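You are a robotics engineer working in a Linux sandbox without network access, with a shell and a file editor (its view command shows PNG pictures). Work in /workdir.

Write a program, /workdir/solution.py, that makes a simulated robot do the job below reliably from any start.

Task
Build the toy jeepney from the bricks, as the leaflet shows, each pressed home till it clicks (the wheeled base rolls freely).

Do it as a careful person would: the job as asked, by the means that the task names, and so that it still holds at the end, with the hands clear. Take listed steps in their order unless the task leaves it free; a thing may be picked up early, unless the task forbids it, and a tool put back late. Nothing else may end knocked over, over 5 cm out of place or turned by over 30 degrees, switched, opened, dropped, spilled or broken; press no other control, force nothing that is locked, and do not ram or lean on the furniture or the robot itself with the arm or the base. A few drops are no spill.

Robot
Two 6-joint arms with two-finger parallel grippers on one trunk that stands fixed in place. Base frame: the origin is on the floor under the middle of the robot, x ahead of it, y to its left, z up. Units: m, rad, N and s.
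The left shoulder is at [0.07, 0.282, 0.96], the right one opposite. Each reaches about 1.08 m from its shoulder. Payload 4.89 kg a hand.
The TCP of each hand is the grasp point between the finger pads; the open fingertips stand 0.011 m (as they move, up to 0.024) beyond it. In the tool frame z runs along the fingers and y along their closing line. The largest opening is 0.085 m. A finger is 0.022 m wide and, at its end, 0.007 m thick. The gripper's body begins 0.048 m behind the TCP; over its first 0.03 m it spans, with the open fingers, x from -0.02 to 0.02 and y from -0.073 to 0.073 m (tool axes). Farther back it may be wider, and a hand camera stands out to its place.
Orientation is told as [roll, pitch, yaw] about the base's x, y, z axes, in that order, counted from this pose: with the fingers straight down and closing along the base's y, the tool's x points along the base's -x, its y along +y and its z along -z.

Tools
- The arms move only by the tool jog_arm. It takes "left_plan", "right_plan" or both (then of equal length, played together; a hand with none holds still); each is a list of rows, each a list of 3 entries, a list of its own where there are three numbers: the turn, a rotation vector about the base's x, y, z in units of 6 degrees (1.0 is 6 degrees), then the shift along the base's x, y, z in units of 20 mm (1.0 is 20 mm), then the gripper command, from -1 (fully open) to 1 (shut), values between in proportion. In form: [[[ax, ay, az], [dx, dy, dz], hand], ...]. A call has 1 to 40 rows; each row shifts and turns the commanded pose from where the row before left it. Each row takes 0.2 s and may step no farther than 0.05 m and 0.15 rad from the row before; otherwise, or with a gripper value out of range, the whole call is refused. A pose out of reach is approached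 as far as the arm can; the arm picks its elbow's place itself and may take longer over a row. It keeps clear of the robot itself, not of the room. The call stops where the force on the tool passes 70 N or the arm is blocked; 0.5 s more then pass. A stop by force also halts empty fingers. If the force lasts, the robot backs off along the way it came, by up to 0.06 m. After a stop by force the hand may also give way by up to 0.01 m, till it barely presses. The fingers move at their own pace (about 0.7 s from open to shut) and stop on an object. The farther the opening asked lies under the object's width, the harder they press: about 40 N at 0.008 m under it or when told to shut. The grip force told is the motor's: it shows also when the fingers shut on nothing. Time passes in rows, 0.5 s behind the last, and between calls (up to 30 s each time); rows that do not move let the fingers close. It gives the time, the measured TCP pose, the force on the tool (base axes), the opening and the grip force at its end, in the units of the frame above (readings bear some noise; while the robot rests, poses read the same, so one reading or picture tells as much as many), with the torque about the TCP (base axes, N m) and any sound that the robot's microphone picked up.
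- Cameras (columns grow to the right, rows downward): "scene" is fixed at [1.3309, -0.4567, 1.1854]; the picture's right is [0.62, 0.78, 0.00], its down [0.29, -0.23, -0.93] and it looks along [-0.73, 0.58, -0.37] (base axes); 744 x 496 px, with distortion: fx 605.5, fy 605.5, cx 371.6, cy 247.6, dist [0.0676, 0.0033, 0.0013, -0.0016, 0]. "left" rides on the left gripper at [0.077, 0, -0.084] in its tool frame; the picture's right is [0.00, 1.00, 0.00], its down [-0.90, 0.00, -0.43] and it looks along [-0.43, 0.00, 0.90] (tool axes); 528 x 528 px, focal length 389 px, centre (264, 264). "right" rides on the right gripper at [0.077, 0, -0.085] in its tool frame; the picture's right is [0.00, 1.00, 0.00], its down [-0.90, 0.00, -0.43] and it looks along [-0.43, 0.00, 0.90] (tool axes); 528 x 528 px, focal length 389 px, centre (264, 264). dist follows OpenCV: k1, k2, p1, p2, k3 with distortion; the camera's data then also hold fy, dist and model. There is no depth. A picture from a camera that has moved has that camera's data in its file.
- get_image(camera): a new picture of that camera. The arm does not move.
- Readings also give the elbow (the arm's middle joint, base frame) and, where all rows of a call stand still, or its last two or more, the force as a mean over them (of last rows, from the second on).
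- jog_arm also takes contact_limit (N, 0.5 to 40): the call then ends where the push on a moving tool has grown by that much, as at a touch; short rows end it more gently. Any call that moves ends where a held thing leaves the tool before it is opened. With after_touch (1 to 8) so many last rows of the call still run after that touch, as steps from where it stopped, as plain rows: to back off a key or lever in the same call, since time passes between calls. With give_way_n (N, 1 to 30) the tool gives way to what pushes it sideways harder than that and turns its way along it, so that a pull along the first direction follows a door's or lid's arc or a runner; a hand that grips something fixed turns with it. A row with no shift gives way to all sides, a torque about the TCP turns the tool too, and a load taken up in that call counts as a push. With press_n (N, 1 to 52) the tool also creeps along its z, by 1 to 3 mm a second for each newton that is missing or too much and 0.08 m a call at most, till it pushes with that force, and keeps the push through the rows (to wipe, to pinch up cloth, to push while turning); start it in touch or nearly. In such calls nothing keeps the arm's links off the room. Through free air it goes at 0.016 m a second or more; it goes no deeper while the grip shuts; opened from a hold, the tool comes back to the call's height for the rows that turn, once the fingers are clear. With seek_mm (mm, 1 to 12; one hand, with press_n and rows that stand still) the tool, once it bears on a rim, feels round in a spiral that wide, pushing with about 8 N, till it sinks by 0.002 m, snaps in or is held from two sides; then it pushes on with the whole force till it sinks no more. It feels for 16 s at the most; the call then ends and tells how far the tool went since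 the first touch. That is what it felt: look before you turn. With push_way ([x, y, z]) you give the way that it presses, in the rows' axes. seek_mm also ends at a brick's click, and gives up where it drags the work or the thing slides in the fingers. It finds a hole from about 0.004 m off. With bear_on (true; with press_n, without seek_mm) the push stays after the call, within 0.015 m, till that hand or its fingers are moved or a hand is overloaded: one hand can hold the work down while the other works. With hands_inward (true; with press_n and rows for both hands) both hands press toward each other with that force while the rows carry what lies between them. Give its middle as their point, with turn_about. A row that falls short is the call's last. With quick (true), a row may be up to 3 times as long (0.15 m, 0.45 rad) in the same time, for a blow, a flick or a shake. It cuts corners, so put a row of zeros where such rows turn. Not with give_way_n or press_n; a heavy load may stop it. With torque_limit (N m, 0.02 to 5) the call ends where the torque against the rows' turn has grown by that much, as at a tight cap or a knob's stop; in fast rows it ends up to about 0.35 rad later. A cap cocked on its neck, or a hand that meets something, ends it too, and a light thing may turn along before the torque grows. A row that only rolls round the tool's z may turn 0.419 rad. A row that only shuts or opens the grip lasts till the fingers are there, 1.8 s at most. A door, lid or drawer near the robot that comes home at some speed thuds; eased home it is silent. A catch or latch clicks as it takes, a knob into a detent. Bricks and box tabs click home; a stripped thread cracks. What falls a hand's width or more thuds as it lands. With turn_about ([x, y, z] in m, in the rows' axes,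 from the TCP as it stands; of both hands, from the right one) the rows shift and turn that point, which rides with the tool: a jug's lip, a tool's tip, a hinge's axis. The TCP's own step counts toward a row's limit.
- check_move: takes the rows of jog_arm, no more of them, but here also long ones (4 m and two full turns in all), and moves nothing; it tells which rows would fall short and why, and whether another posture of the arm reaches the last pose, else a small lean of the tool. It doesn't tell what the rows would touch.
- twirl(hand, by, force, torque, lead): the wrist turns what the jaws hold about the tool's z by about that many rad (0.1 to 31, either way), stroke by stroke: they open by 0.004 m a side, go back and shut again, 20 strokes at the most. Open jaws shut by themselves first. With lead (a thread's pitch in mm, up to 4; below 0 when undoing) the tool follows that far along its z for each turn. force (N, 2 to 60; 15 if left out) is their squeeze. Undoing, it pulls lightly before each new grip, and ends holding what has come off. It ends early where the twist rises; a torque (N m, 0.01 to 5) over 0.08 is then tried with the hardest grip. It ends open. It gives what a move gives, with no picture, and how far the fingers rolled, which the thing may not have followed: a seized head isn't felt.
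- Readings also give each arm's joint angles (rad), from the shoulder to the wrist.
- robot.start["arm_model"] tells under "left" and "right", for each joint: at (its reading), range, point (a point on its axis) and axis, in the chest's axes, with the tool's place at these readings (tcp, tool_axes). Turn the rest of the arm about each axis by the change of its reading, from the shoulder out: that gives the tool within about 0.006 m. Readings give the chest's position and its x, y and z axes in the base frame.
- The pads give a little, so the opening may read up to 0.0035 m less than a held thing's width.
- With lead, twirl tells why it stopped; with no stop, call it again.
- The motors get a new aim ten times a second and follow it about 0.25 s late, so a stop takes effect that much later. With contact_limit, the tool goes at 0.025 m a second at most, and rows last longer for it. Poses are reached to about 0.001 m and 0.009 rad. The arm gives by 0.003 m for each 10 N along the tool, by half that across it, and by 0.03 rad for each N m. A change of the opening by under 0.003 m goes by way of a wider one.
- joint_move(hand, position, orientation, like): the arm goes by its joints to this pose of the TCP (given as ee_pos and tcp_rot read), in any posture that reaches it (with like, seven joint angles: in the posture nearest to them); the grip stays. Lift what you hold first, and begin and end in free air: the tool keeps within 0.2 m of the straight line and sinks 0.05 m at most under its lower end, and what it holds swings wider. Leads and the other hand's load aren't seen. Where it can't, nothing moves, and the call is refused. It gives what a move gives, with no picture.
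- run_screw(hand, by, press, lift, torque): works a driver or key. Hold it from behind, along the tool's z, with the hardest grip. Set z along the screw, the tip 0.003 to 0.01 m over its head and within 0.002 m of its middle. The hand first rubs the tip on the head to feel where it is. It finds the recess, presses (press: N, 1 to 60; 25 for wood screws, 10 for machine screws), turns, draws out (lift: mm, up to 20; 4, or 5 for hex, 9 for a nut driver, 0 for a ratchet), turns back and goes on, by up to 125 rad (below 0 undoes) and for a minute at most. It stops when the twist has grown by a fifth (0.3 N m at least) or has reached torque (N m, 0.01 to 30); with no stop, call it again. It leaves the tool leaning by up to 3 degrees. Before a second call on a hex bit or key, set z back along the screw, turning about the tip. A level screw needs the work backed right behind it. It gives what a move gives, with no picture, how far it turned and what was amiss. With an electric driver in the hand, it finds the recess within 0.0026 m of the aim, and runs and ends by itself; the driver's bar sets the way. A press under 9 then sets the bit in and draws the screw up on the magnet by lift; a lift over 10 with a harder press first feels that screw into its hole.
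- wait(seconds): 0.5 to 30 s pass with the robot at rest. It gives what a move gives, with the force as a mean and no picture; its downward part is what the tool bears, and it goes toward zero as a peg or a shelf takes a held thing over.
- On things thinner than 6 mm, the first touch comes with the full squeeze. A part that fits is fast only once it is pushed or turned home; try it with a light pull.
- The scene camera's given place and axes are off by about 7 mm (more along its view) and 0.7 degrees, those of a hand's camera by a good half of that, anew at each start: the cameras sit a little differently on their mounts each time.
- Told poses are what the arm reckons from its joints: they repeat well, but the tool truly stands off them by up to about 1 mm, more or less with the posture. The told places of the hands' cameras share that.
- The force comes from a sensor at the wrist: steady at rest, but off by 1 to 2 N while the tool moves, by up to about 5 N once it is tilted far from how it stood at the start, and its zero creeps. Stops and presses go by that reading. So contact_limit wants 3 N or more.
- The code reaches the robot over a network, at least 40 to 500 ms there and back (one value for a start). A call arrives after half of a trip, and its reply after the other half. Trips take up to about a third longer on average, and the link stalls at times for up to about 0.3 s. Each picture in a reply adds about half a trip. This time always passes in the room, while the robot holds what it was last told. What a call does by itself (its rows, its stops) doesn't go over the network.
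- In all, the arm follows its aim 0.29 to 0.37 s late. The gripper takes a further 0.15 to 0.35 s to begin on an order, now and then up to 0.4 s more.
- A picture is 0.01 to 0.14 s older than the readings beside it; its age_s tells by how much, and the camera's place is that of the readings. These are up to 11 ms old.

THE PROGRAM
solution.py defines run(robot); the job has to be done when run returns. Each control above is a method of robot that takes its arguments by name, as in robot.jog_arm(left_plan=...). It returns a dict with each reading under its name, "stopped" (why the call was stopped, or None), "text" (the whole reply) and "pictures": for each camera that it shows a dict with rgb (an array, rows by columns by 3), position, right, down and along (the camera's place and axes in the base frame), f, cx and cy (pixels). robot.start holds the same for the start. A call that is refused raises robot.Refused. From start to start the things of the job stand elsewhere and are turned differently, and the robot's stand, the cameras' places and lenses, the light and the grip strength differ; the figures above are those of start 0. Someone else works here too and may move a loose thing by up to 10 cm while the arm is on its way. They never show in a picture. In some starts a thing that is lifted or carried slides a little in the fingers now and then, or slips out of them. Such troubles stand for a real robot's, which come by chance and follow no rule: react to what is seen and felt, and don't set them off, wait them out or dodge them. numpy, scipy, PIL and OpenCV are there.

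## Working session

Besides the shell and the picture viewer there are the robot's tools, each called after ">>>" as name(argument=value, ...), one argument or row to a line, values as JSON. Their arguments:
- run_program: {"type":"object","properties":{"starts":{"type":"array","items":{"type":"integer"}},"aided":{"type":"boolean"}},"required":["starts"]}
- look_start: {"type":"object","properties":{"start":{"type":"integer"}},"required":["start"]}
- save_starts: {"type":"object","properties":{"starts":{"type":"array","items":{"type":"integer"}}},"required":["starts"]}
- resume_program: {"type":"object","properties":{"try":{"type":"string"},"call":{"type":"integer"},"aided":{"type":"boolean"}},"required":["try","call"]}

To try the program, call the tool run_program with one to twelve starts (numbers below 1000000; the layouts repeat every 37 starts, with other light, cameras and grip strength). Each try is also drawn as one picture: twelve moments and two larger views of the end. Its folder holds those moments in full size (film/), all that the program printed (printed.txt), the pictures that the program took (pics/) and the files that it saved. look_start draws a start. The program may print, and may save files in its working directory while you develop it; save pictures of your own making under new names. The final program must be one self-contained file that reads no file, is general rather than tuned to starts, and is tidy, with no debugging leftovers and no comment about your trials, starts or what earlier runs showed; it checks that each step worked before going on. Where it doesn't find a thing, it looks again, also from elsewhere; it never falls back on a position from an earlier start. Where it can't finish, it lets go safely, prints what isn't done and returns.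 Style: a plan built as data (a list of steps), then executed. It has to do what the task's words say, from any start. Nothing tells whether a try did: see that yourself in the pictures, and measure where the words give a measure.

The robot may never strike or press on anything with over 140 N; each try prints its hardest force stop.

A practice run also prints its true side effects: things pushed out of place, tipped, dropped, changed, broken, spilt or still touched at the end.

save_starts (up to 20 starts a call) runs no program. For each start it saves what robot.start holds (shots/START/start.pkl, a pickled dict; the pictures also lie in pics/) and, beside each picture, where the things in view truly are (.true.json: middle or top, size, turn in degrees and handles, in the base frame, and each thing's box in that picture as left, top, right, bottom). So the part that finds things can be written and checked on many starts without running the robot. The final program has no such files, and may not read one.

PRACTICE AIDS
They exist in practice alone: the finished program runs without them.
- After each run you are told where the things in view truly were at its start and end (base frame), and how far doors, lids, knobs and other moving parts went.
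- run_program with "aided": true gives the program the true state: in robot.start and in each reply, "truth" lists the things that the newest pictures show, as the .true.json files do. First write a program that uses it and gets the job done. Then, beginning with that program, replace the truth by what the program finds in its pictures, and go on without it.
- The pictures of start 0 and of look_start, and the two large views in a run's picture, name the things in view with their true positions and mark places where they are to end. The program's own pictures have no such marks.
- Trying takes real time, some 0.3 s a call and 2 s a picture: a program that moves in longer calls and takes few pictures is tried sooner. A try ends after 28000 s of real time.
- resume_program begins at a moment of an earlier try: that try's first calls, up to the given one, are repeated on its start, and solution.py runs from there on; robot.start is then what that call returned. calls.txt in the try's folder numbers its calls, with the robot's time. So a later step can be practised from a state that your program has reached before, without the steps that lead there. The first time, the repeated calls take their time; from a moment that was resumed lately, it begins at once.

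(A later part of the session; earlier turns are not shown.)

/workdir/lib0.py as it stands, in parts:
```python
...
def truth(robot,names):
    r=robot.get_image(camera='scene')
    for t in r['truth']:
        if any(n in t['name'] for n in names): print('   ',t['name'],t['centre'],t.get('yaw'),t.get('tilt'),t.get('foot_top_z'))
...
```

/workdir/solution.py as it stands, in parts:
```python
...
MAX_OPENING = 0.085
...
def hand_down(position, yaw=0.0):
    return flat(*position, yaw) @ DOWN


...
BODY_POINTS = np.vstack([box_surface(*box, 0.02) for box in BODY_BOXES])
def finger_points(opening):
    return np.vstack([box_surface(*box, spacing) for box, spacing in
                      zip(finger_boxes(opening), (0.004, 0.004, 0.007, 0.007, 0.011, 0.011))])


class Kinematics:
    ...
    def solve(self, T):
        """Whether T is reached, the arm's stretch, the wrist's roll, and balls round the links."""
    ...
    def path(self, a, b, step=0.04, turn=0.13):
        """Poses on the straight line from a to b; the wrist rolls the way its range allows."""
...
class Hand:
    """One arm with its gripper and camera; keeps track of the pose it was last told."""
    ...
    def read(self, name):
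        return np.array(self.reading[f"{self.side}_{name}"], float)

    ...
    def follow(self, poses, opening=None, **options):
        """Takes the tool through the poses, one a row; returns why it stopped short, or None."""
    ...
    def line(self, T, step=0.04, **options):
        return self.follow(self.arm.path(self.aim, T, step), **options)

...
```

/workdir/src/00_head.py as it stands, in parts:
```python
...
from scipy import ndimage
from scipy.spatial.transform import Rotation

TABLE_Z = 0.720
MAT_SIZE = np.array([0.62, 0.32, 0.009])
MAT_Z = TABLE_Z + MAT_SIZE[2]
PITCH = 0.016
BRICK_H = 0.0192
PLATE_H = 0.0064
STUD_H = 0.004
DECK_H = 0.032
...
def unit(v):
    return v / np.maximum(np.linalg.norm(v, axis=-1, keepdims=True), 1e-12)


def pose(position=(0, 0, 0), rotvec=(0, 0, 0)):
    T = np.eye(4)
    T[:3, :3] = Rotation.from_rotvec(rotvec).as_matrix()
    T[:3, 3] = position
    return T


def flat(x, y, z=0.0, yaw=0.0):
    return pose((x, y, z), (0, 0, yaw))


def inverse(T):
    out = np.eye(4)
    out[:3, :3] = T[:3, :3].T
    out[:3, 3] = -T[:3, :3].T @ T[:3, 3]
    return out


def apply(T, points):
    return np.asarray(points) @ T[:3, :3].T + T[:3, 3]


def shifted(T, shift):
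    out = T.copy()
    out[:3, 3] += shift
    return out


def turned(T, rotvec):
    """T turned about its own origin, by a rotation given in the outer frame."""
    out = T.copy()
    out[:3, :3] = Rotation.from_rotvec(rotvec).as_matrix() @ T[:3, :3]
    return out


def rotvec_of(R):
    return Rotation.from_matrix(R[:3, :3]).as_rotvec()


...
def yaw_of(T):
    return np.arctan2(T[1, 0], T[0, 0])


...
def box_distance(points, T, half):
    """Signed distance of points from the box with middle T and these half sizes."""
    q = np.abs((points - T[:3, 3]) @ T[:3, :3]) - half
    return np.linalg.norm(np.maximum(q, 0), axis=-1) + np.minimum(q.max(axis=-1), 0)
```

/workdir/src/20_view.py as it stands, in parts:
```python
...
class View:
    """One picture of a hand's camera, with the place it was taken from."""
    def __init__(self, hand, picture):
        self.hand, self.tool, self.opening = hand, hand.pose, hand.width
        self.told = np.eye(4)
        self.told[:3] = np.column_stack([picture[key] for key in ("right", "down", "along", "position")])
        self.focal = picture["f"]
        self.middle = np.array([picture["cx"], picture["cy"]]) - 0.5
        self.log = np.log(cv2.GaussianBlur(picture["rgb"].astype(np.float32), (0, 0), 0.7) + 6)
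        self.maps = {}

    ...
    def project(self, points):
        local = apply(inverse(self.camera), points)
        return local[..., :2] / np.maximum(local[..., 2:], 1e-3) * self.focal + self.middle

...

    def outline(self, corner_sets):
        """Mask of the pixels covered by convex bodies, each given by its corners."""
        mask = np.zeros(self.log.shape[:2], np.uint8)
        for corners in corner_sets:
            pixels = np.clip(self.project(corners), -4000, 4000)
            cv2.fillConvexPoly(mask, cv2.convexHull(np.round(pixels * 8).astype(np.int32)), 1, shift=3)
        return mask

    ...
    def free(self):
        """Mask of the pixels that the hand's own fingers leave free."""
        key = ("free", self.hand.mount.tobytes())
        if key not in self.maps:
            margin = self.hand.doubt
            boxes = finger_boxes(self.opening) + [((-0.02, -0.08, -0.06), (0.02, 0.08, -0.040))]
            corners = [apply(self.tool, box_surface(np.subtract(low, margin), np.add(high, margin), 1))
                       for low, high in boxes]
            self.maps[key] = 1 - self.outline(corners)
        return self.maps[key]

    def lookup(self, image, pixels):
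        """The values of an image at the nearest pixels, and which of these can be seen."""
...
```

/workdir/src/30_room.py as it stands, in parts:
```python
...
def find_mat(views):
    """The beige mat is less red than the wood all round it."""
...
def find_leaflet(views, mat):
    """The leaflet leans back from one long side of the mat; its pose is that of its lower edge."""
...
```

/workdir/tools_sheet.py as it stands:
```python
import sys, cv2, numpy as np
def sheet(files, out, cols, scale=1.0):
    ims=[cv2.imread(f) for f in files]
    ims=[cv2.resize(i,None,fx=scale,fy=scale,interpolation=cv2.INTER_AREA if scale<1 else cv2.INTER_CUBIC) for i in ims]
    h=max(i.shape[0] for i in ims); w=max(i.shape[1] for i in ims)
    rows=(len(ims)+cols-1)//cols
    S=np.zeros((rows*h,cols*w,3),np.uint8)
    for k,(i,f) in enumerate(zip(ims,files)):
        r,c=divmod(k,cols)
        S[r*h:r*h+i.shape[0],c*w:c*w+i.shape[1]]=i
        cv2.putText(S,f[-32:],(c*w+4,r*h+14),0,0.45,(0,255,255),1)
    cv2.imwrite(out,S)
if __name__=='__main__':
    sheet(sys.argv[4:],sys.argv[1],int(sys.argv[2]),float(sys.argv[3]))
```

View /workdir/viz/a.png

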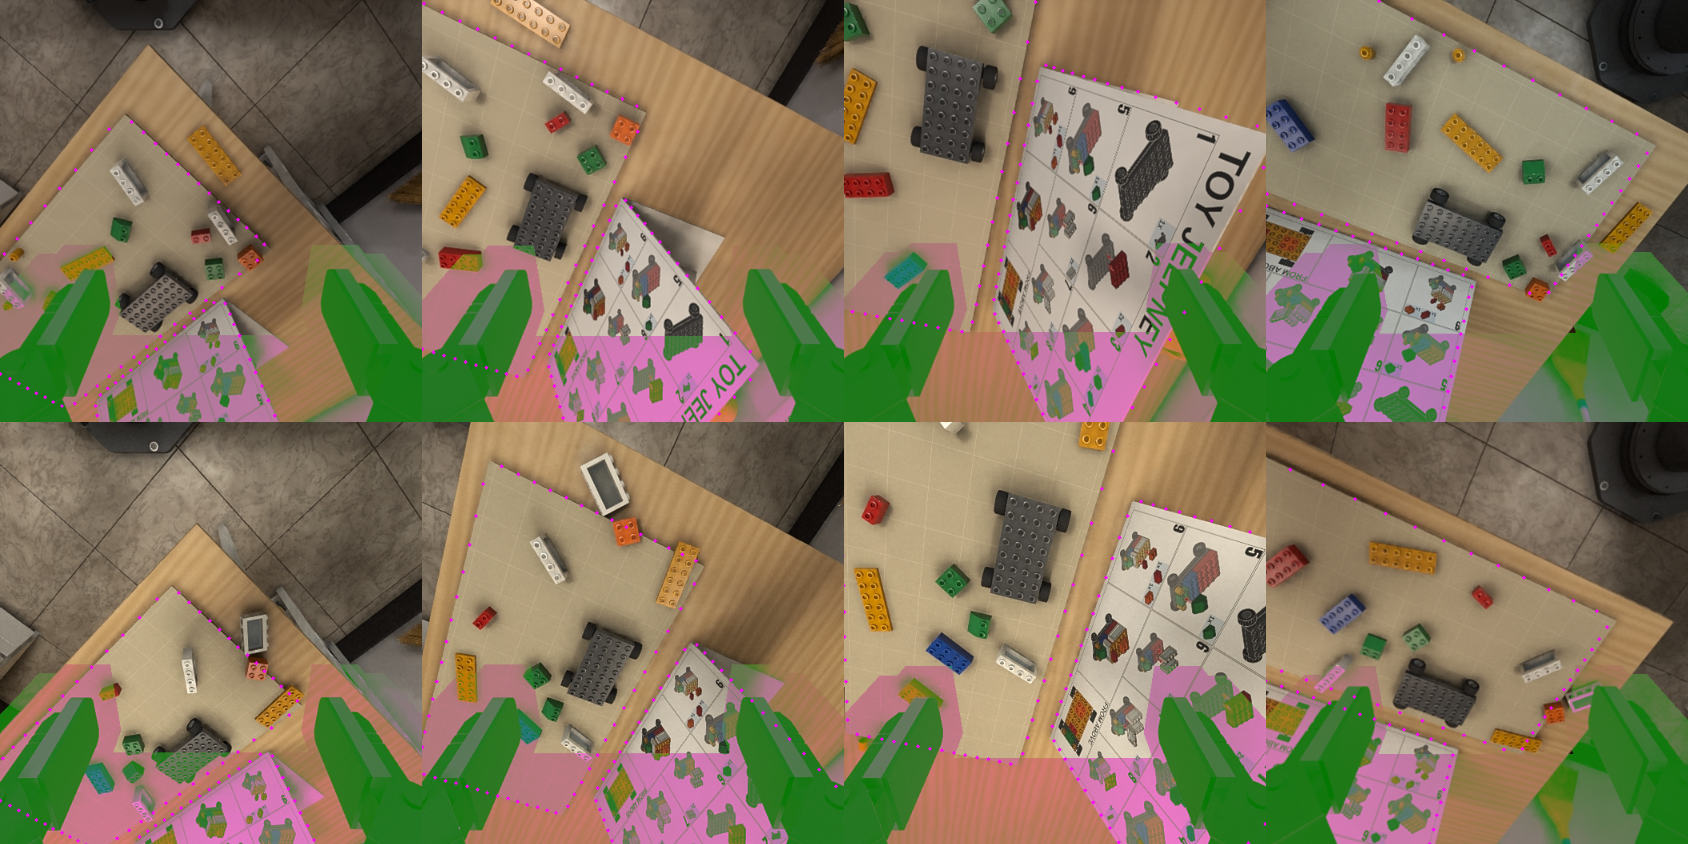

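```bash
cd /workdir; sed -i 's/\[((-0.02, -0.08, -0.06), (0.02, 0.08, -0.040))\]/[((-0.015, -0.075, -0.08), (0.015, 0.075, -0.050))]/' src/20_view.py
sed -i 's/^from scipy.spatial.transform import Rotation/from scipy.spatial import ConvexHull\nfrom scipy.spatial.transform import Rotation/' src/00_head.py
cat > src/10_shapes.py <<'E'
# ---------------------------------------------------------------- shapes of the parts

STUD_R, STUD_HOLE_R = 0.0047, 0.0031
X_AXIS, Y_AXIS, Z_AXIS = np.eye(3)


def corners_of(low, high):
    return np.array(list(itertools.product(*zip(low, high))), float)


def circle(centre, axis, radius, count):
    """Points on a circle and the directions in which it runs there."""
    u = unit(np.cross(axis, X_AXIS if abs(axis[0]) < 0.9 else Y_AXIS))
    v = np.cross(axis, u)
    angle = (np.arange(count)[:, None] + 0.5) * 2 * np.pi / count
    return centre + radius * (np.cos(angle) * u + np.sin(angle) * v), np.cos(angle) * v - np.sin(angle) * u


class Shape:
    """A rigid thing as convex solids and points on its edges; the origin is under its middle."""

    def __init__(self, name="", colour="", size=(0, 0, 0), turns=2):
        self.name, self.colour, self.size, self.turns = name, colour, np.array(size, float), turns
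        self.solids, self.cylinders, self.boxes = [], [], []
        self.planes = np.zeros((0, 10, 4))
        self.points, self.tangents, self.fine = np.zeros((0, 3)), np.zeros((0, 3)), np.zeros(0, bool)

    def add_edge(self, points, tangents, fine=False):
        self.points = np.vstack([self.points, points])
        self.tangents = np.vstack([self.tangents, np.broadcast_to(tangents, points.shape)])
        self.fine = np.append(self.fine, np.broadcast_to(fine, len(points)))

    def add_line(self, a, b, fine=False):
        a, b = np.array(a), np.array(b)
        count = max(2, int(np.linalg.norm(b - a) / 0.002))
        self.add_edge(a + (np.arange(count)[:, None] + 0.5) / count * (b - a), unit(b - a), fine)

    def add_loop(self, corners, fine=False):
        for a, b in zip(corners, np.roll(corners, -1, axis=0)):
            self.add_line(a, b, fine)

    def add_solid(self, corners, hiding_corners=None):
        faces = np.unique(ConvexHull(corners if hiding_corners is None else hiding_corners).equations.round(7), axis=0)
        self.planes = np.vstack([self.planes, faces[np.arange(10) % len(faces)][None]])
        self.solids.append(corners)

    def add_prism(self, profile, half_width):
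        """A convex outline of (x, z) corners, drawn out along y."""
        ends = [np.array([(x, y, z) for x, z in profile]) for y in (-half_width, half_width)]
        for end in ends:
            self.add_loop(end)
        for a, b in zip(*ends):
            self.add_line(a, b)
        self.add_solid(np.vstack(ends))

    def add_box(self, half_x, half_y, bottom, top):
        self.add_prism([(-half_x, bottom), (half_x, bottom), (half_x, top), (-half_x, top)], half_y)

    def add_cylinder(self, a, b, radius, fine=False):
        a, b = np.array(a), np.array(b)
        axis = unit(b - a)
        for end in (a, b):
            self.add_edge(*circle(end, axis, radius, max(12, int(radius / 0.0003))), fine)
        self.add_solid(*(np.vstack([circle(end, axis, radius, n)[0] for end in (a, b)]) for n in (20, 8)))
        if not fine:
            self.cylinders.append((a, b, radius))

    def add_studs(self, columns, rows, z, shift=0.0):
        for i, j in itertools.product(range(columns), range(rows)):
            foot = np.array([(i - (columns - 1) / 2) * PITCH + shift, (j - (rows - 1) / 2) * PITCH, z])
            self.add_cylinder(foot, foot + STUD_H * Z_AXIS, STUD_R, fine=True)
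            self.add_edge(*circle(foot + STUD_H * Z_AXIS, Z_AXIS, STUD_HOLE_R, 10), fine=True)
        half = np.array([columns - 1, rows - 1]) * PITCH / 2 + STUD_R
        self.add_bulk((shift - half[0], -half[1], z), (shift + half[0], half[1], z + STUD_H))

    def add_bulk(self, low, high):
        """A box that the hands have to keep clear of."""
        self.boxes.append((pose(np.add(low, high) / 2), np.subtract(high, low) / 2))

    def add_shape(self, other, T):
        self.add_edge(apply(T, other.points), other.tangents @ T[:3, :3].T, other.fine)
        self.solids += [apply(T, corners) for corners in other.solids]
        self.planes = np.vstack([self.planes, other.planes @ inverse(T)])
        self.cylinders += [(apply(T, a), apply(T, b), radius) for a, b, radius in other.cylinders]
        self.boxes += [(T @ middle, half) for middle, half in other.boxes]

    def edges_from(self, eye):
        """All edge points, with the sides of the cylinders as they are seen from eye."""
        points, tangents, fine = [self.points], [self.tangents], [self.fine]
        for a, b, radius in self.cylinders:
            axis = unit(b - a)
            toward = eye - a - axis * ((eye - a) @ axis)
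            lean = min(radius / max(np.linalg.norm(toward), 1e-6), 1)
            for side in (1, -1):
                out = lean * unit(toward) + side * np.sqrt(1 - lean ** 2) * np.cross(axis, unit(toward))
                points.append(a + radius * out + np.linspace(0.1, 0.9, 9)[:, None] * (b - a))
                tangents.append(np.tile(axis, (9, 1)))
                fine.append(np.zeros(9, bool))
        return np.vstack(points), np.vstack(tangents), np.concatenate(fine)

    @property
    def middle(self):
        return np.array([0, 0, self.size[2] / 2])

    @property
    def corners(self):
        return np.vstack(self.solids)


def blank(name, colour, columns, rows, height, turns):
    shape = Shape(name, colour, (columns * PITCH - 0.0002, rows * PITCH - 0.0002, height), turns)
    shape.add_bulk((*-shape.size[:2] / 2, 0), (*shape.size[:2] / 2, height))
    return shape


def brick(name, colour, columns, rows, height=BRICK_H):
    shape = blank(name, colour, columns, rows, height, 4 if columns == rows else 2)
    shape.add_box(*shape.size[:2] / 2, 0, height)
    shape.add_studs(columns, rows, height)
    return shape


def round_brick():
    shape = blank("yellow round brick", "yellow", 1, 1, BRICK_H, 12)
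    shape.add_cylinder((0, 0, 0), (0, 0, BRICK_H), shape.size[0] / 2)
    shape.add_studs(1, 1, BRICK_H)
    return shape


def sloped_brick():
    shape = blank("green sloped brick", "green", 2, 2, BRICK_H, 1)
    half = shape.size[0] / 2
    shape.add_prism([(-half, 0), (half, 0), (half, 0.004), (0, BRICK_H), (-half, BRICK_H)], half)
    shape.add_studs(1, 2, BRICK_H, shift=-PITCH / 2)
    return shape


def window_frame():
    shape = brick("white window frame", "white", 4, 1, 2 * BRICK_H)
    x, low, high = 0.0275, 0.005, 0.034
    for y in (-shape.size[1] / 2, shape.size[1] / 2):
        shape.add_loop([(-x, y, low), (x, y, low), (x, y, high), (-x, y, high)], fine=True)
    return shape


def wheeled_base():
    shape = Shape("wheeled base", "dark", (8 * PITCH - 0.0002, 4 * PITCH - 0.0002, DECK_H))
    shape.add_box(*shape.size[:2] / 2, 0.0224, DECK_H)
    shape.add_bulk((-0.064, -0.032, 0.006), (0.064, 0.032, DECK_H))
    shape.add_studs(8, 4, DECK_H)
    for x, side in itertools.product((-0.05, 0.05), (-1, 1)):
        shape.add_cylinder((x, side * 0.035, 0.014), (x, side * 0.045, 0.014), 0.014)
        shape.add_bulk((x - 0.014, side * 0.04 - 0.005, 0), (x + 0.014, side * 0.04 + 0.005, 0.028))
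    return shape


BASE = wheeled_base()
RED_LONG = brick("red two-by-four brick", "red", 4, 2)
BLUE_LONG = brick("blue two-by-four brick", "blue", 4, 2)
GREEN_SQUARE = brick("green two-by-two brick", "green", 2, 2)
ORANGE_SQUARE = brick("orange two-by-two brick", "orange", 2, 2)
RED_SHORT = brick("red one-by-two brick", "red", 2, 1)
PLATE = brick("yellow two-by-six plate", "yellow", 6, 2, PLATE_H)
ROUND, SLOPE, WINDOW = round_brick(), sloped_brick(), window_frame()


@dataclass(eq=False)
class Body:
    """A shape at the place where it is believed to be."""
    shape: Shape
    pose: np.ndarray
    score: float = 0.0

    @property
    def middle(self):
        return apply(self.pose, self.shape.middle)

    @property
    def boxes(self):
        return [(self.pose @ middle, half) for middle, half in self.shape.boxes]


E
cat > src/25_fit.py <<'E'
# ---------------------------------------------------------------- fitting shapes to pictures

def hidden_by(planes, points, eye):
    """Which points have one of the convex solids between them and eye."""
    hidden = np.zeros(len(points), bool)
    at_eye = planes[..., :3] @ eye + planes[..., 3] + 0.0002
    for faces, far in zip(planes, at_eye):
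        near = points @ faces[:, :3].T + faces[:, 3] + 0.0002
        crossing = near / np.where(near == far, 1e-12, near - far)
        enter = np.where(near > 0, np.where(far < 0, crossing, 2), 0).max(axis=1)
        leave = np.where((near <= 0) & (far > 0), crossing, 1).min(axis=1)
        hidden |= enter < leave
    return hidden


class Sighting:
    """The edge points of a body that one view shows, and where the picture has them."""

    def __init__(self, body, view, hiders=(), fine=True):
        self.body, self.view = body, view
        eye = apply(inverse(body.pose), view.camera[:3, 3])
        points, tangents, is_fine = body.shape.edges_from(eye)
        self.scale = view.focal / np.linalg.norm(eye - body.shape.middle)
        pixels = view.project(apply(body.pose, points))
        keep = view.lookup(view.free, pixels)[1] & (pixels.min(axis=1) > 3) & (pixels.max(axis=1) < len(view.free) - 4)
        if not fine:
            keep &= ~is_fine
        keep[keep] = ~hidden_by(body.shape.planes, points[keep], eye)
        for other in hiders:
            if keep.any() and view.may_hide(other, body):
                local = inverse(other.pose)
                keep[keep] = ~hidden_by(other.shape.planes, apply(local @ body.pose, points[keep]),
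                                        apply(local, view.camera[:3, 3]))
        self.points, self.tangents, self.fine = points[keep], tangents[keep], is_fine[keep]

    def place(self):
        world = apply(self.body.pose, self.points)
        self.pixels = self.view.project(world)
        along = unit(self.view.project(world + 1e-4 * self.tangents @ self.body.pose[:3, :3].T) - self.pixels)
        self.normals = np.c_[along[:, 1], -along[:, 0]]

    def keep(self, which):
        self.points, self.tangents, self.fine = self.points[which], self.tangents[which], self.fine[which]
        self.place()

    def profile(self, image, offsets):
        """The image across each edge point, averaged a little along the edge."""
        along = np.c_[-self.normals[:, 1], self.normals[:, 0]]
        where = self.pixels[:, None] + offsets[:, None] * self.normals[:, None]
        return sum(cv2.remap(image, (where + k * along[:, None]).astype(np.float32), None, cv2.INTER_LINEAR,
                             borderMode=cv2.BORDER_REPLICATE) for k in (-1, 0, 1)) / 3

    def pick(self, response, offsets, reach):
        """Takes the best peak of each row as the place of that edge point."""
        peak = np.zeros_like(response, bool)
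        peak[:, 1:-1] = (response[:, 1:-1] >= response[:, :-2]) & (response[:, 1:-1] > response[:, 2:])
        merit = peak * response * np.exp(-0.5 * (offsets / reach) ** 2)
        best, row = np.clip(merit.argmax(axis=1), 1, len(offsets) - 2), np.arange(len(response))
        left, top, right = (response[row, best + k] for k in (-1, 0, 1))
        shift = np.clip(0.5 * (left - right) / np.minimum(left - 2 * top + right, -1e-9), -1, 1)
        self.offsets = offsets[best] + shift * (offsets[1] - offsets[0])
        self.targets = self.pixels + self.offsets[:, None] * self.normals
        self.weights = np.where(merit.max(axis=1) > 0, np.clip(top, 0, 1), 0)

    def match_outline(self, reach):
        """Matches the body's outline with the border of its colour."""
        self.place()
        if len(self.points):
            mask = self.view.outline([apply(self.body.pose, corners) for corners in self.body.shape.solids])
            before, after = self.profile(mask.astype(np.float32), np.array([-2.0, 2.0])).T
            on_outline = np.abs(before - after) > 0.6
            self.keep(on_outline)
            self.normals *= np.sign(before - after)[on_outline, None]
        if not len(self.points):
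            return False
        width = int(np.clip(0.003 * self.scale, 3, 8))
        offsets = np.arange(-round(1.5 * reach) - width, round(1.5 * reach) + width + 1.0)
        colour = self.profile(self.view.colour(self.body.shape.colour), offsets)
        step = ndimage.correlate1d(colour, np.r_[np.ones(width), 0, -np.ones(width)] / (2 * width), axis=1)
        self.pick(step[:, width:-width], offsets[width:-width], reach)
        return True

    def match_edges(self, reach):
        """Matches each edge point with the nearest strong change of colour."""
        self.place()
        if not len(self.points):
            return False
        offsets = np.arange(-np.ceil(2 * reach) - 1, np.ceil(2 * reach) + 1.1, 0.5)
        colours = self.profile(self.view.smooth, offsets)
        change = np.linalg.norm(colours[:, 2:] - colours[:, :-2], axis=2)
        contrast = change / (0.12 * np.linalg.norm(colours, axis=2).mean(axis=1, keepdims=True) + 6)
        self.pick(contrast, offsets[1:-1], reach)
        return True

    def equations(self, tolerance):
        """Weighted misfits in pixels, and their slopes for a move of the body and of the camera."""
        camera, world = self.view.camera, apply(self.body.pose, self.points)
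        local = apply(inverse(camera), world)
        misfit = np.sum((self.targets - self.view.project(world)) * self.normals, axis=1)
        slope = np.c_[self.normals, -np.sum(self.normals * local[:, :2], axis=1) / local[:, 2]]
        slope *= self.view.focal / local[:, 2:]
        outer = slope @ camera[:3, :3].T
        weight = np.sqrt(self.weights / (1 + (misfit / tolerance) ** 2) ** 2)[:, None] / (3 * tolerance)
        return (weight[:, 0] * misfit, weight * np.c_[outer, np.cross(world - self.body.middle, outer)],
                -weight * np.c_[slope, np.cross(local, slope)])


@dataclass
class Belief:
    """What is known of a body's pose beforehand: spreads of shift and turn along the axes of frame."""
    pose: np.ndarray
    spreads: tuple
    frame: np.ndarray = field(default_factory=lambda: np.eye(4))

    def equations(self, body):
        axes = np.kron(np.eye(2), self.frame[:3, :3].T) / np.array(self.spreads)[:, None]
        gap = np.r_[apply(self.pose, body.shape.middle) - body.middle, rotvec_of(self.pose @ inverse(body.pose))]
        return axes @ gap, axes


def nudge(body, twist):
    middle = body.middle
    body.pose = turned(body.pose, twist[3:])
    body.pose = shifted(body.pose, middle + twist[:3] - body.middle)


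def fit(body, views, belief, stages, hiders=()):
    """Moves the body till it lies on the pictures; a stage is ("outline" or "edges", reach in metres)."""
    for how, reach in stages:
        sightings = []
        for view in views:
            seen = Sighting(body, view, hiders, fine=how == "edges" and view.is_close(body))
            pixels = max(reach * seen.scale, 1.0)
            if seen.match_outline(pixels) if how == "outline" else seen.match_edges(pixels):
                sightings.append((seen, pixels))
        for share in (0.8, 0.5, 0.35):
            rows = [belief.equations(body)] + [seen.equations(share * pixels)[:2] for seen, pixels in sightings]
            misfit, slopes = (np.concatenate(column) for column in zip(*rows))
            nudge(body, np.linalg.solve(slopes.T @ slopes, slopes.T @ misfit))
    return body


E
python3 - <<'E'
s=open('/workdir/src/20_view.py').read()
s=s.replace("""        self.log = np.log(cv2.GaussianBlur(picture["rgb"].astype(np.float32), (0, 0), 0.7) + 6)
""","""        self.smooth = cv2.GaussianBlur(picture["rgb"].astype(np.float32), (0, 0), 0.7)
        self.log = np.log(self.smooth + 6)
""")
s=s.replace("""    def outline(self""","""    def is_close(self, body):
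        return np.linalg.norm(body.middle - self.camera[:3, 3]) < 0.27

    def may_hide(self, other, body):
        sight = [b.middle - self.camera[:3, 3] for b in (other, body)]
        spread = sum((np.linalg.norm(b.shape.size) / 2 + 0.01) / np.linalg.norm(s) for b, s in zip((other, body), sight))
        return other is not body and np.linalg.norm(unit(sight[0]) - unit(sight[1])) < spread

    def outline(self""")
open('/workdir/src/20_view.py','w').write(s)
E
cat > src/50_space.py <<'E'
# ---------------------------------------------------------------- free space

CAMERA_ON_TOOL = np.array([[0, -0.903, -0.430, 0.077], [1, 0, 0, 0], [0, -0.430, 0.903, -0.0835], [0, 0, 0, 1]])


class Room:
    """What the hands have to keep clear of: table, mat, leaflet and the bodies on the table."""

    def __init__(self, mat, leaflet):
        self.mat, self.leaflet = mat, leaflet
        self.mat_box = (mat @ pose((0, 0, MAT_SIZE[2] / 2)), MAT_SIZE / 2)
        self.leaflet_box = (leaflet @ LEAFLET_FACE @ pose((0, LEAFLET_LENGTH / 2 - 0.05, -0.1)),
                            np.array([LEAFLET_WIDTH / 2, LEAFLET_LENGTH / 2 + 0.05, 0.1]))
        self.bodies = []

    def mat_margin(self, points):
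        """How far inside the mat's outline the points lie."""
        return (MAT_SIZE[:2] / 2 - np.abs(apply(inverse(self.mat), points)[..., :2])).min(axis=-1)

    def ground(self, point):
        return MAT_Z if self.mat_margin(point) > 0 else TABLE_Z

    def ground_gap(self, points):
        return min(points[:, 2].min() - TABLE_Z, box_distance(points, *self.mat_box).min())

    def body_gap(self, points, ignore=()):
        gap, low, high = 1.0, points.min(axis=0) - 0.03, points.max(axis=0) + 0.03
        for body in self.bodies:
            radius = np.linalg.norm(body.shape.size) / 2 + 0.01
            if body not in ignore and np.all((body.middle > low - radius) & (body.middle < high + radius)):
                near = points[np.linalg.norm(points - body.middle, axis=1) < radius + 0.03]
                if len(near):
                    gap = min(gap, *(box_distance(near, *box).min() for box in body.boxes))
        return min(gap, 0.03)

    def arm_fits(self, hand, T):
        """Whether the arm reaches T with its links and the gripper's body in the clear."""
        reached, _, _, balls = hand.arm.solve(T)
        if not reached or (balls[:, 2] - balls[:, 3]).min() < MAT_Z + 0.03:
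            return False
        if (box_distance(balls[:, :3], *self.leaflet_box) - balls[:, 3]).min() < 0.015:
            return False
        points = apply(T, BODY_POINTS)
        return (box_distance(points, *self.leaflet_box).min() > 0.012 and self.ground_gap(points) > 0.008
                and self.body_gap(points) > 0.005)

    def gap(self, points, ignore=()):
        """The least distance of the points from anything."""
        return min(self.ground_gap(points), self.body_gap(points, ignore),
                   box_distance(points, *self.leaflet_box).min() - 0.004)

    def passable(self, hand, poses, points, gap=0.012):
        return all(self.arm_fits(hand, T) and self.gap(apply(T, points)) > gap for T in poses)

    def route(self, hand, start, goal, points):
        """Poses from start to goal that keep the arm and these points of the tool clear, or None."""
        refuge = apply(self.leaflet, (0, -0.2, 0))
        for height, retreat in ((0, 0), (0.86, 0), (0.92, 0), (0.92, 0.3), (1.0, 0.6), (1.1, 0.6)):
            stops = [start]
            for T in (start, goal) if height else ():
                home = hand.arm.origin + 0.6 * unit(refuge - hand.arm.origin)
                shift = retreat * (home - T[:3, 3]) * [1, 1, 0] + max(height - T[2, 3], 0) * Z_AXIS
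                if np.linalg.norm(shift) > 0.005:
                    stops.append(shifted(T, shift))
            legs = list(itertools.pairwise(stops + [goal]))
            least = min(0.012, *(self.gap(apply(T, points)) - 0.001 for T in (start, goal)))
            if all(self.passable(hand, hand.arm.path(a, b, 0.015, 0.15), points, least) for a, b in legs):
                return [T for a, b in legs for T in hand.arm.path(a, b) + [b] * (b is not goal)]
        return None

    def viewpoints(self, hand, target, distance, opening=MAX_OPENING):
        """Tool poses from which the hand's camera looks at the target, as (pose, direction of sight)."""
        fingers = finger_points(opening)
        outward = np.arctan2(*(target - hand.arm.origin)[1::-1])
        for lean, turn in itertools.product((0.4, 0.7, 0.95), np.arange(-2.4, 2.5, 0.6)):
            T = hand_down((0, 0, 0), outward + turn) @ pose(rotvec=(0, 0.33 - lean, 0))
            sight = T[:3, :3] @ unit(CAMERA_ON_TOOL[:3, :3] @ [0, -0.11, 1])
            T[:3, 3] = target - distance * sight - T[:3, :3] @ CAMERA_ON_TOOL[:3, 3]
            if self.passable(hand, [T], fingers, 0.02):
                yield T, sight


E
cat > dev_collect.py <<'E'
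import pickle
SURVEY = [("left", (0.45, 0.25, 1.10), 0), ("left", (0.65, 0.10, 1.10), 50),
          ("right", (0.50, -0.05, 1.10), 30), ("right", (0.78, -0.12, 1.08), 20)]
PARK={'left':(0.40,0.45,1.12),'right':(0.40,-0.45,1.12)}
SH={'dark grey wheeled base':BASE,'red two-by-four brick':RED_LONG,'blue two-by-four brick':BLUE_LONG,'green two-by-two brick':GREEN_SQUARE,'yellow round brick':ROUND,'green two-by-two sloped brick':SLOPE,'white one-by-four window frame':WINDOW,'yellow two-by-six building plate':PLATE,'orange two-by-two brick':ORANGE_SQUARE,'red one-by-two brick':RED_SHORT}
def run(robot):
    H={s:Hand(robot,s) for s in ('left','right')}
    data=[]; truth={}
    def snap(h,tag):
        r=robot.get_image(camera=h.side)
        p=dict(r['pictures'][h.side]); v=View(h,p); p['rgb']=cv2.imencode('.png',p['rgb'])[1]
        data.append(dict(tag=tag,side=h.side,pic=p,tool=h.pose,width=h.width,truth=r.get('truth')))
        for t in r['truth']:
            if t['name'] in SH: truth[t['name'],tuple(np.round(t['centre'],3))]=t
        return v
    for h in H.values():
        h.line(hand_down([*h.aim[:2,3],1.11]))
    H['right'].line(hand_down(PARK['right']))
    V=[]
    for side in ('left','right'):
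        h=H[side]
        for s,p,y in SURVEY:
            if s==side:
                h.line(hand_down(p,np.radians(y))); V.append(snap(h,'over'))
        h.line(hand_down(PARK[side]))
    s1,mat=find_mat(V); s2,lf=find_leaflet(V,mat)
    print('mat %.2f'%s1,mat[:2,3].round(3),np.degrees(yaw_of(mat)).round(),'leaf %.2f'%s2,apply(inverse(mat),lf[:3,3]).round(3))
    room=Room(mat,lf)
    def bodies(): room.bodies=[Body(SH[t['name']],flat(*t['centre'][:2],t['foot_top_z'][0],np.radians(t['yaw']))) for t in truth.values()]
    bodies(); F=finger_points(MAX_OPENING)
    def go(h,T):
        p=room.route(h,h.aim,T,F)
        if p is None: print('no route',h.side,h.aim[:3,3].round(2),T[:3,3].round(2)); return False
        r=h.follow(p)
        if r or np.linalg.norm(h.pose[:3,3]-T[:3,3])>0.003: print('miss',r,h.pose[:3,3]-T[:3,3])
        return True
    def look(h,target,dist,n,tag):
        C=list(room.viewpoints(h,target,dist)); done=[]
        for k in range(n):
            if not C: break
            cost=lambda c: -c[1][2]*-1.0+0.15*np.linalg.norm(rotvec_of(c[0]@inverse(h.aim)))-2*min([np.linalg.norm(c[1]-d) for d in done]+[0.6])
            C.sort(key=cost)
            if go(h,C[0][0]): snap(h,tag); done.append(C[0][1])
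            C.pop(0)
    near=lambda p:min(H.values(),key=lambda h:np.linalg.norm(p[:2]-h.arm.origin[:2])).side
    stations=[apply(mat,(x,0,0.01)) for x in (-0.28,-0.1,0.1,0.28)]
    for side in ('left','right'):
        h=H[side]
        for p in stations:
            if near(p)==side: look(h,p,0.38,2,'survey')
        bodies()
        b=[b for b in room.bodies if b.shape is BASE][0]
        look(h,b.middle,0.19,4,'calib')
        for b in sorted(room.bodies,key=lambda b:b.middle[0]):
            if b.shape is not BASE and near(b.middle)==side: look(h,b.middle,0.17,2,'close '+b.shape.name+' %.3f %.3f'%tuple(b.middle[:2]))
        go(h,hand_down(PARK[side]))
    print(len(truth),len(data))
    pickle.dump(data,open('data.pkl','wb'))
E
cat src/*.py dev_collect.py > solution.py; python3 -c "exec(open('solution.py').read())"
```

```text
(no output)
```

>>> run_program(
  starts=[27],
  aided=true,
)

```text
start 27: the program ran to its end; ended at 179 s after 103 calls; force stops 0; side effects: none; picture: runs/009_start27/film.png
truly, at the start (base frame, m): dark grey wheeled base middle [0.779, 0.188, 0.747], turned 135.0 degrees; red two-by-four brick middle [0.898, -0.092, 0.741], turned 11.0 degrees; red two-by-four brick middle [0.945, -0.21, 0.741], turned 121.0 degrees; blue two-by-four brick middle [0.856, 0.003, 0.741], turned 16.0 degrees; green two-by-two brick middle [0.765, 0.079, 0.741], turned -169.0 degrees; yellow round brick middle [0.932, -0.266, 0.728], turned -134.0 degrees; yellow round brick middle [0.919, -0.32, 0.732], turned -155.0 degrees; green two-by-two sloped brick middle [0.838, 0.07, 0.741], turned -134.0 degrees; white one-by-four window frame middle [0.918, 0.087, 0.75], turned 23.0 degrees; white one-by-four window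 frame middle [0.533, 0.296, 0.732], turned -174.0 degrees; white one-by-four window frame middle [0.593, 0.191, 0.75], turned -173.0 degrees; yellow two-by-six building plate middle [0.682, 0.349, 0.734], turned -38.0 degrees; yellow two-by-six building plate middle [0.732, -0.042, 0.734], turned -30.0 degrees; orange two-by-two brick middle [0.596, 0.302, 0.741], turned 82.0 degrees; red one-by-two brick middle [0.643, 0.051, 0.741], turned 113.0 degrees; toy wheel middle [0.716, 0.195, 0.743], turned to 0.0 degrees (shut 0.0, open 360.0)
truly, at the end (base frame, m): dark grey wheeled base middle [0.779, 0.188, 0.747], turned 135.0 degrees; red two-by-four brick middle [0.898, -0.092, 0.741], turned 11.0 degrees; red two-by-four brick middle [0.945, -0.21, 0.741], turned 121.0 degrees; blue two-by-four brick middle [0.856, 0.003, 0.741], turned 16.0 degrees; green two-by-two brick middle [0.765, 0.079, 0.741], turned -169.0 degrees; yellow round brick middle [0.932, -0.266, 0.728], turned -134.0 degrees; yellow round brick middle [0.919, -0.32, 0.732], turned -155.0 degrees; green two-by-two sloped brick middle [0.838, 0.07, 0.741], turned -134.0 degrees; white one-by-four window frame middle [0.918, 0.087, 0.75], turned 23.0 degrees; white one-by-four window frame middle [0.533, 0.296, 0.732], turned -174.0 degrees; white one-by-four window frame middle [0.593, 0.191, 0.75], turned -173.0 degrees; yellow two-by-six building plate middle [0.682, 0.349, 0.734], turned -38.0 degrees; yellow two-by-six building plate middle [0.732, -0.042, 0.734], turned -30.0 degrees; orange two-by-two brick middle [0.596, 0.302, 0.741], turned 82.0 degrees; red one-by-two brick middle [0.643, 0.051, 0.741], turned 113.0 degrees
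truly, parts that move: toy wheel turns from 0 (shut) to 360 (open) degrees: 0 at the start, 0 to 0 on the way, 0 at the end
mat 0.41 [0.787 0.064] -45.0 leaf 0.31 [0.024 0.205 0.   ]
miss None [0.00308331 0.00030554 0.0002531 ]
miss None [ 3.43829117e-03  4.70745445e-04 -4.68955755e-05]
miss None [3.37475677e-03 1.03124088e-03 5.31044245e-05]
miss None [0.00416187 0.00020376 0.0004531 ]
miss None [0.00411936 0.00047278 0.0002531 ]
miss None [ 0.0037906  -0.00016344  0.0004531 ]
miss None [ 0.00370092 -0.00061961  0.0003531 ]
miss None [ 0.00384789 -0.00021854  0.0004531 ]
miss None [0.00400506 0.00033651 0.00021552]
miss None [ 0.00381052  0.00064661 -0.00028448]
miss None [-0.00072418  0.00294622  0.0005531 ]
miss None [-0.00023042  0.00333034  0.0005531 ]
miss None [-3.86567455e-05  3.40269187e-03 -4.68955755e-05]
miss None [-0.00018222  0.00361052  0.0005531 ]
miss None [-0.0013633   0.00337515 -0.0001469 ]
miss None [-0.00181192  0.00382361  0.0005531 ]
miss None [-0.00165482  0.00399034 -0.0001469 ]
miss None [-0.002   0.0027 -0.0006]
15 48
```

```bash
cd /workdir; d=$(ls -d runs/* | tail -1); python3 tools_sheet.py viz/a.png 10 0.36 $(ls $d/pics/*t.png | tail -n +3)
```

```text
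(no output)
```

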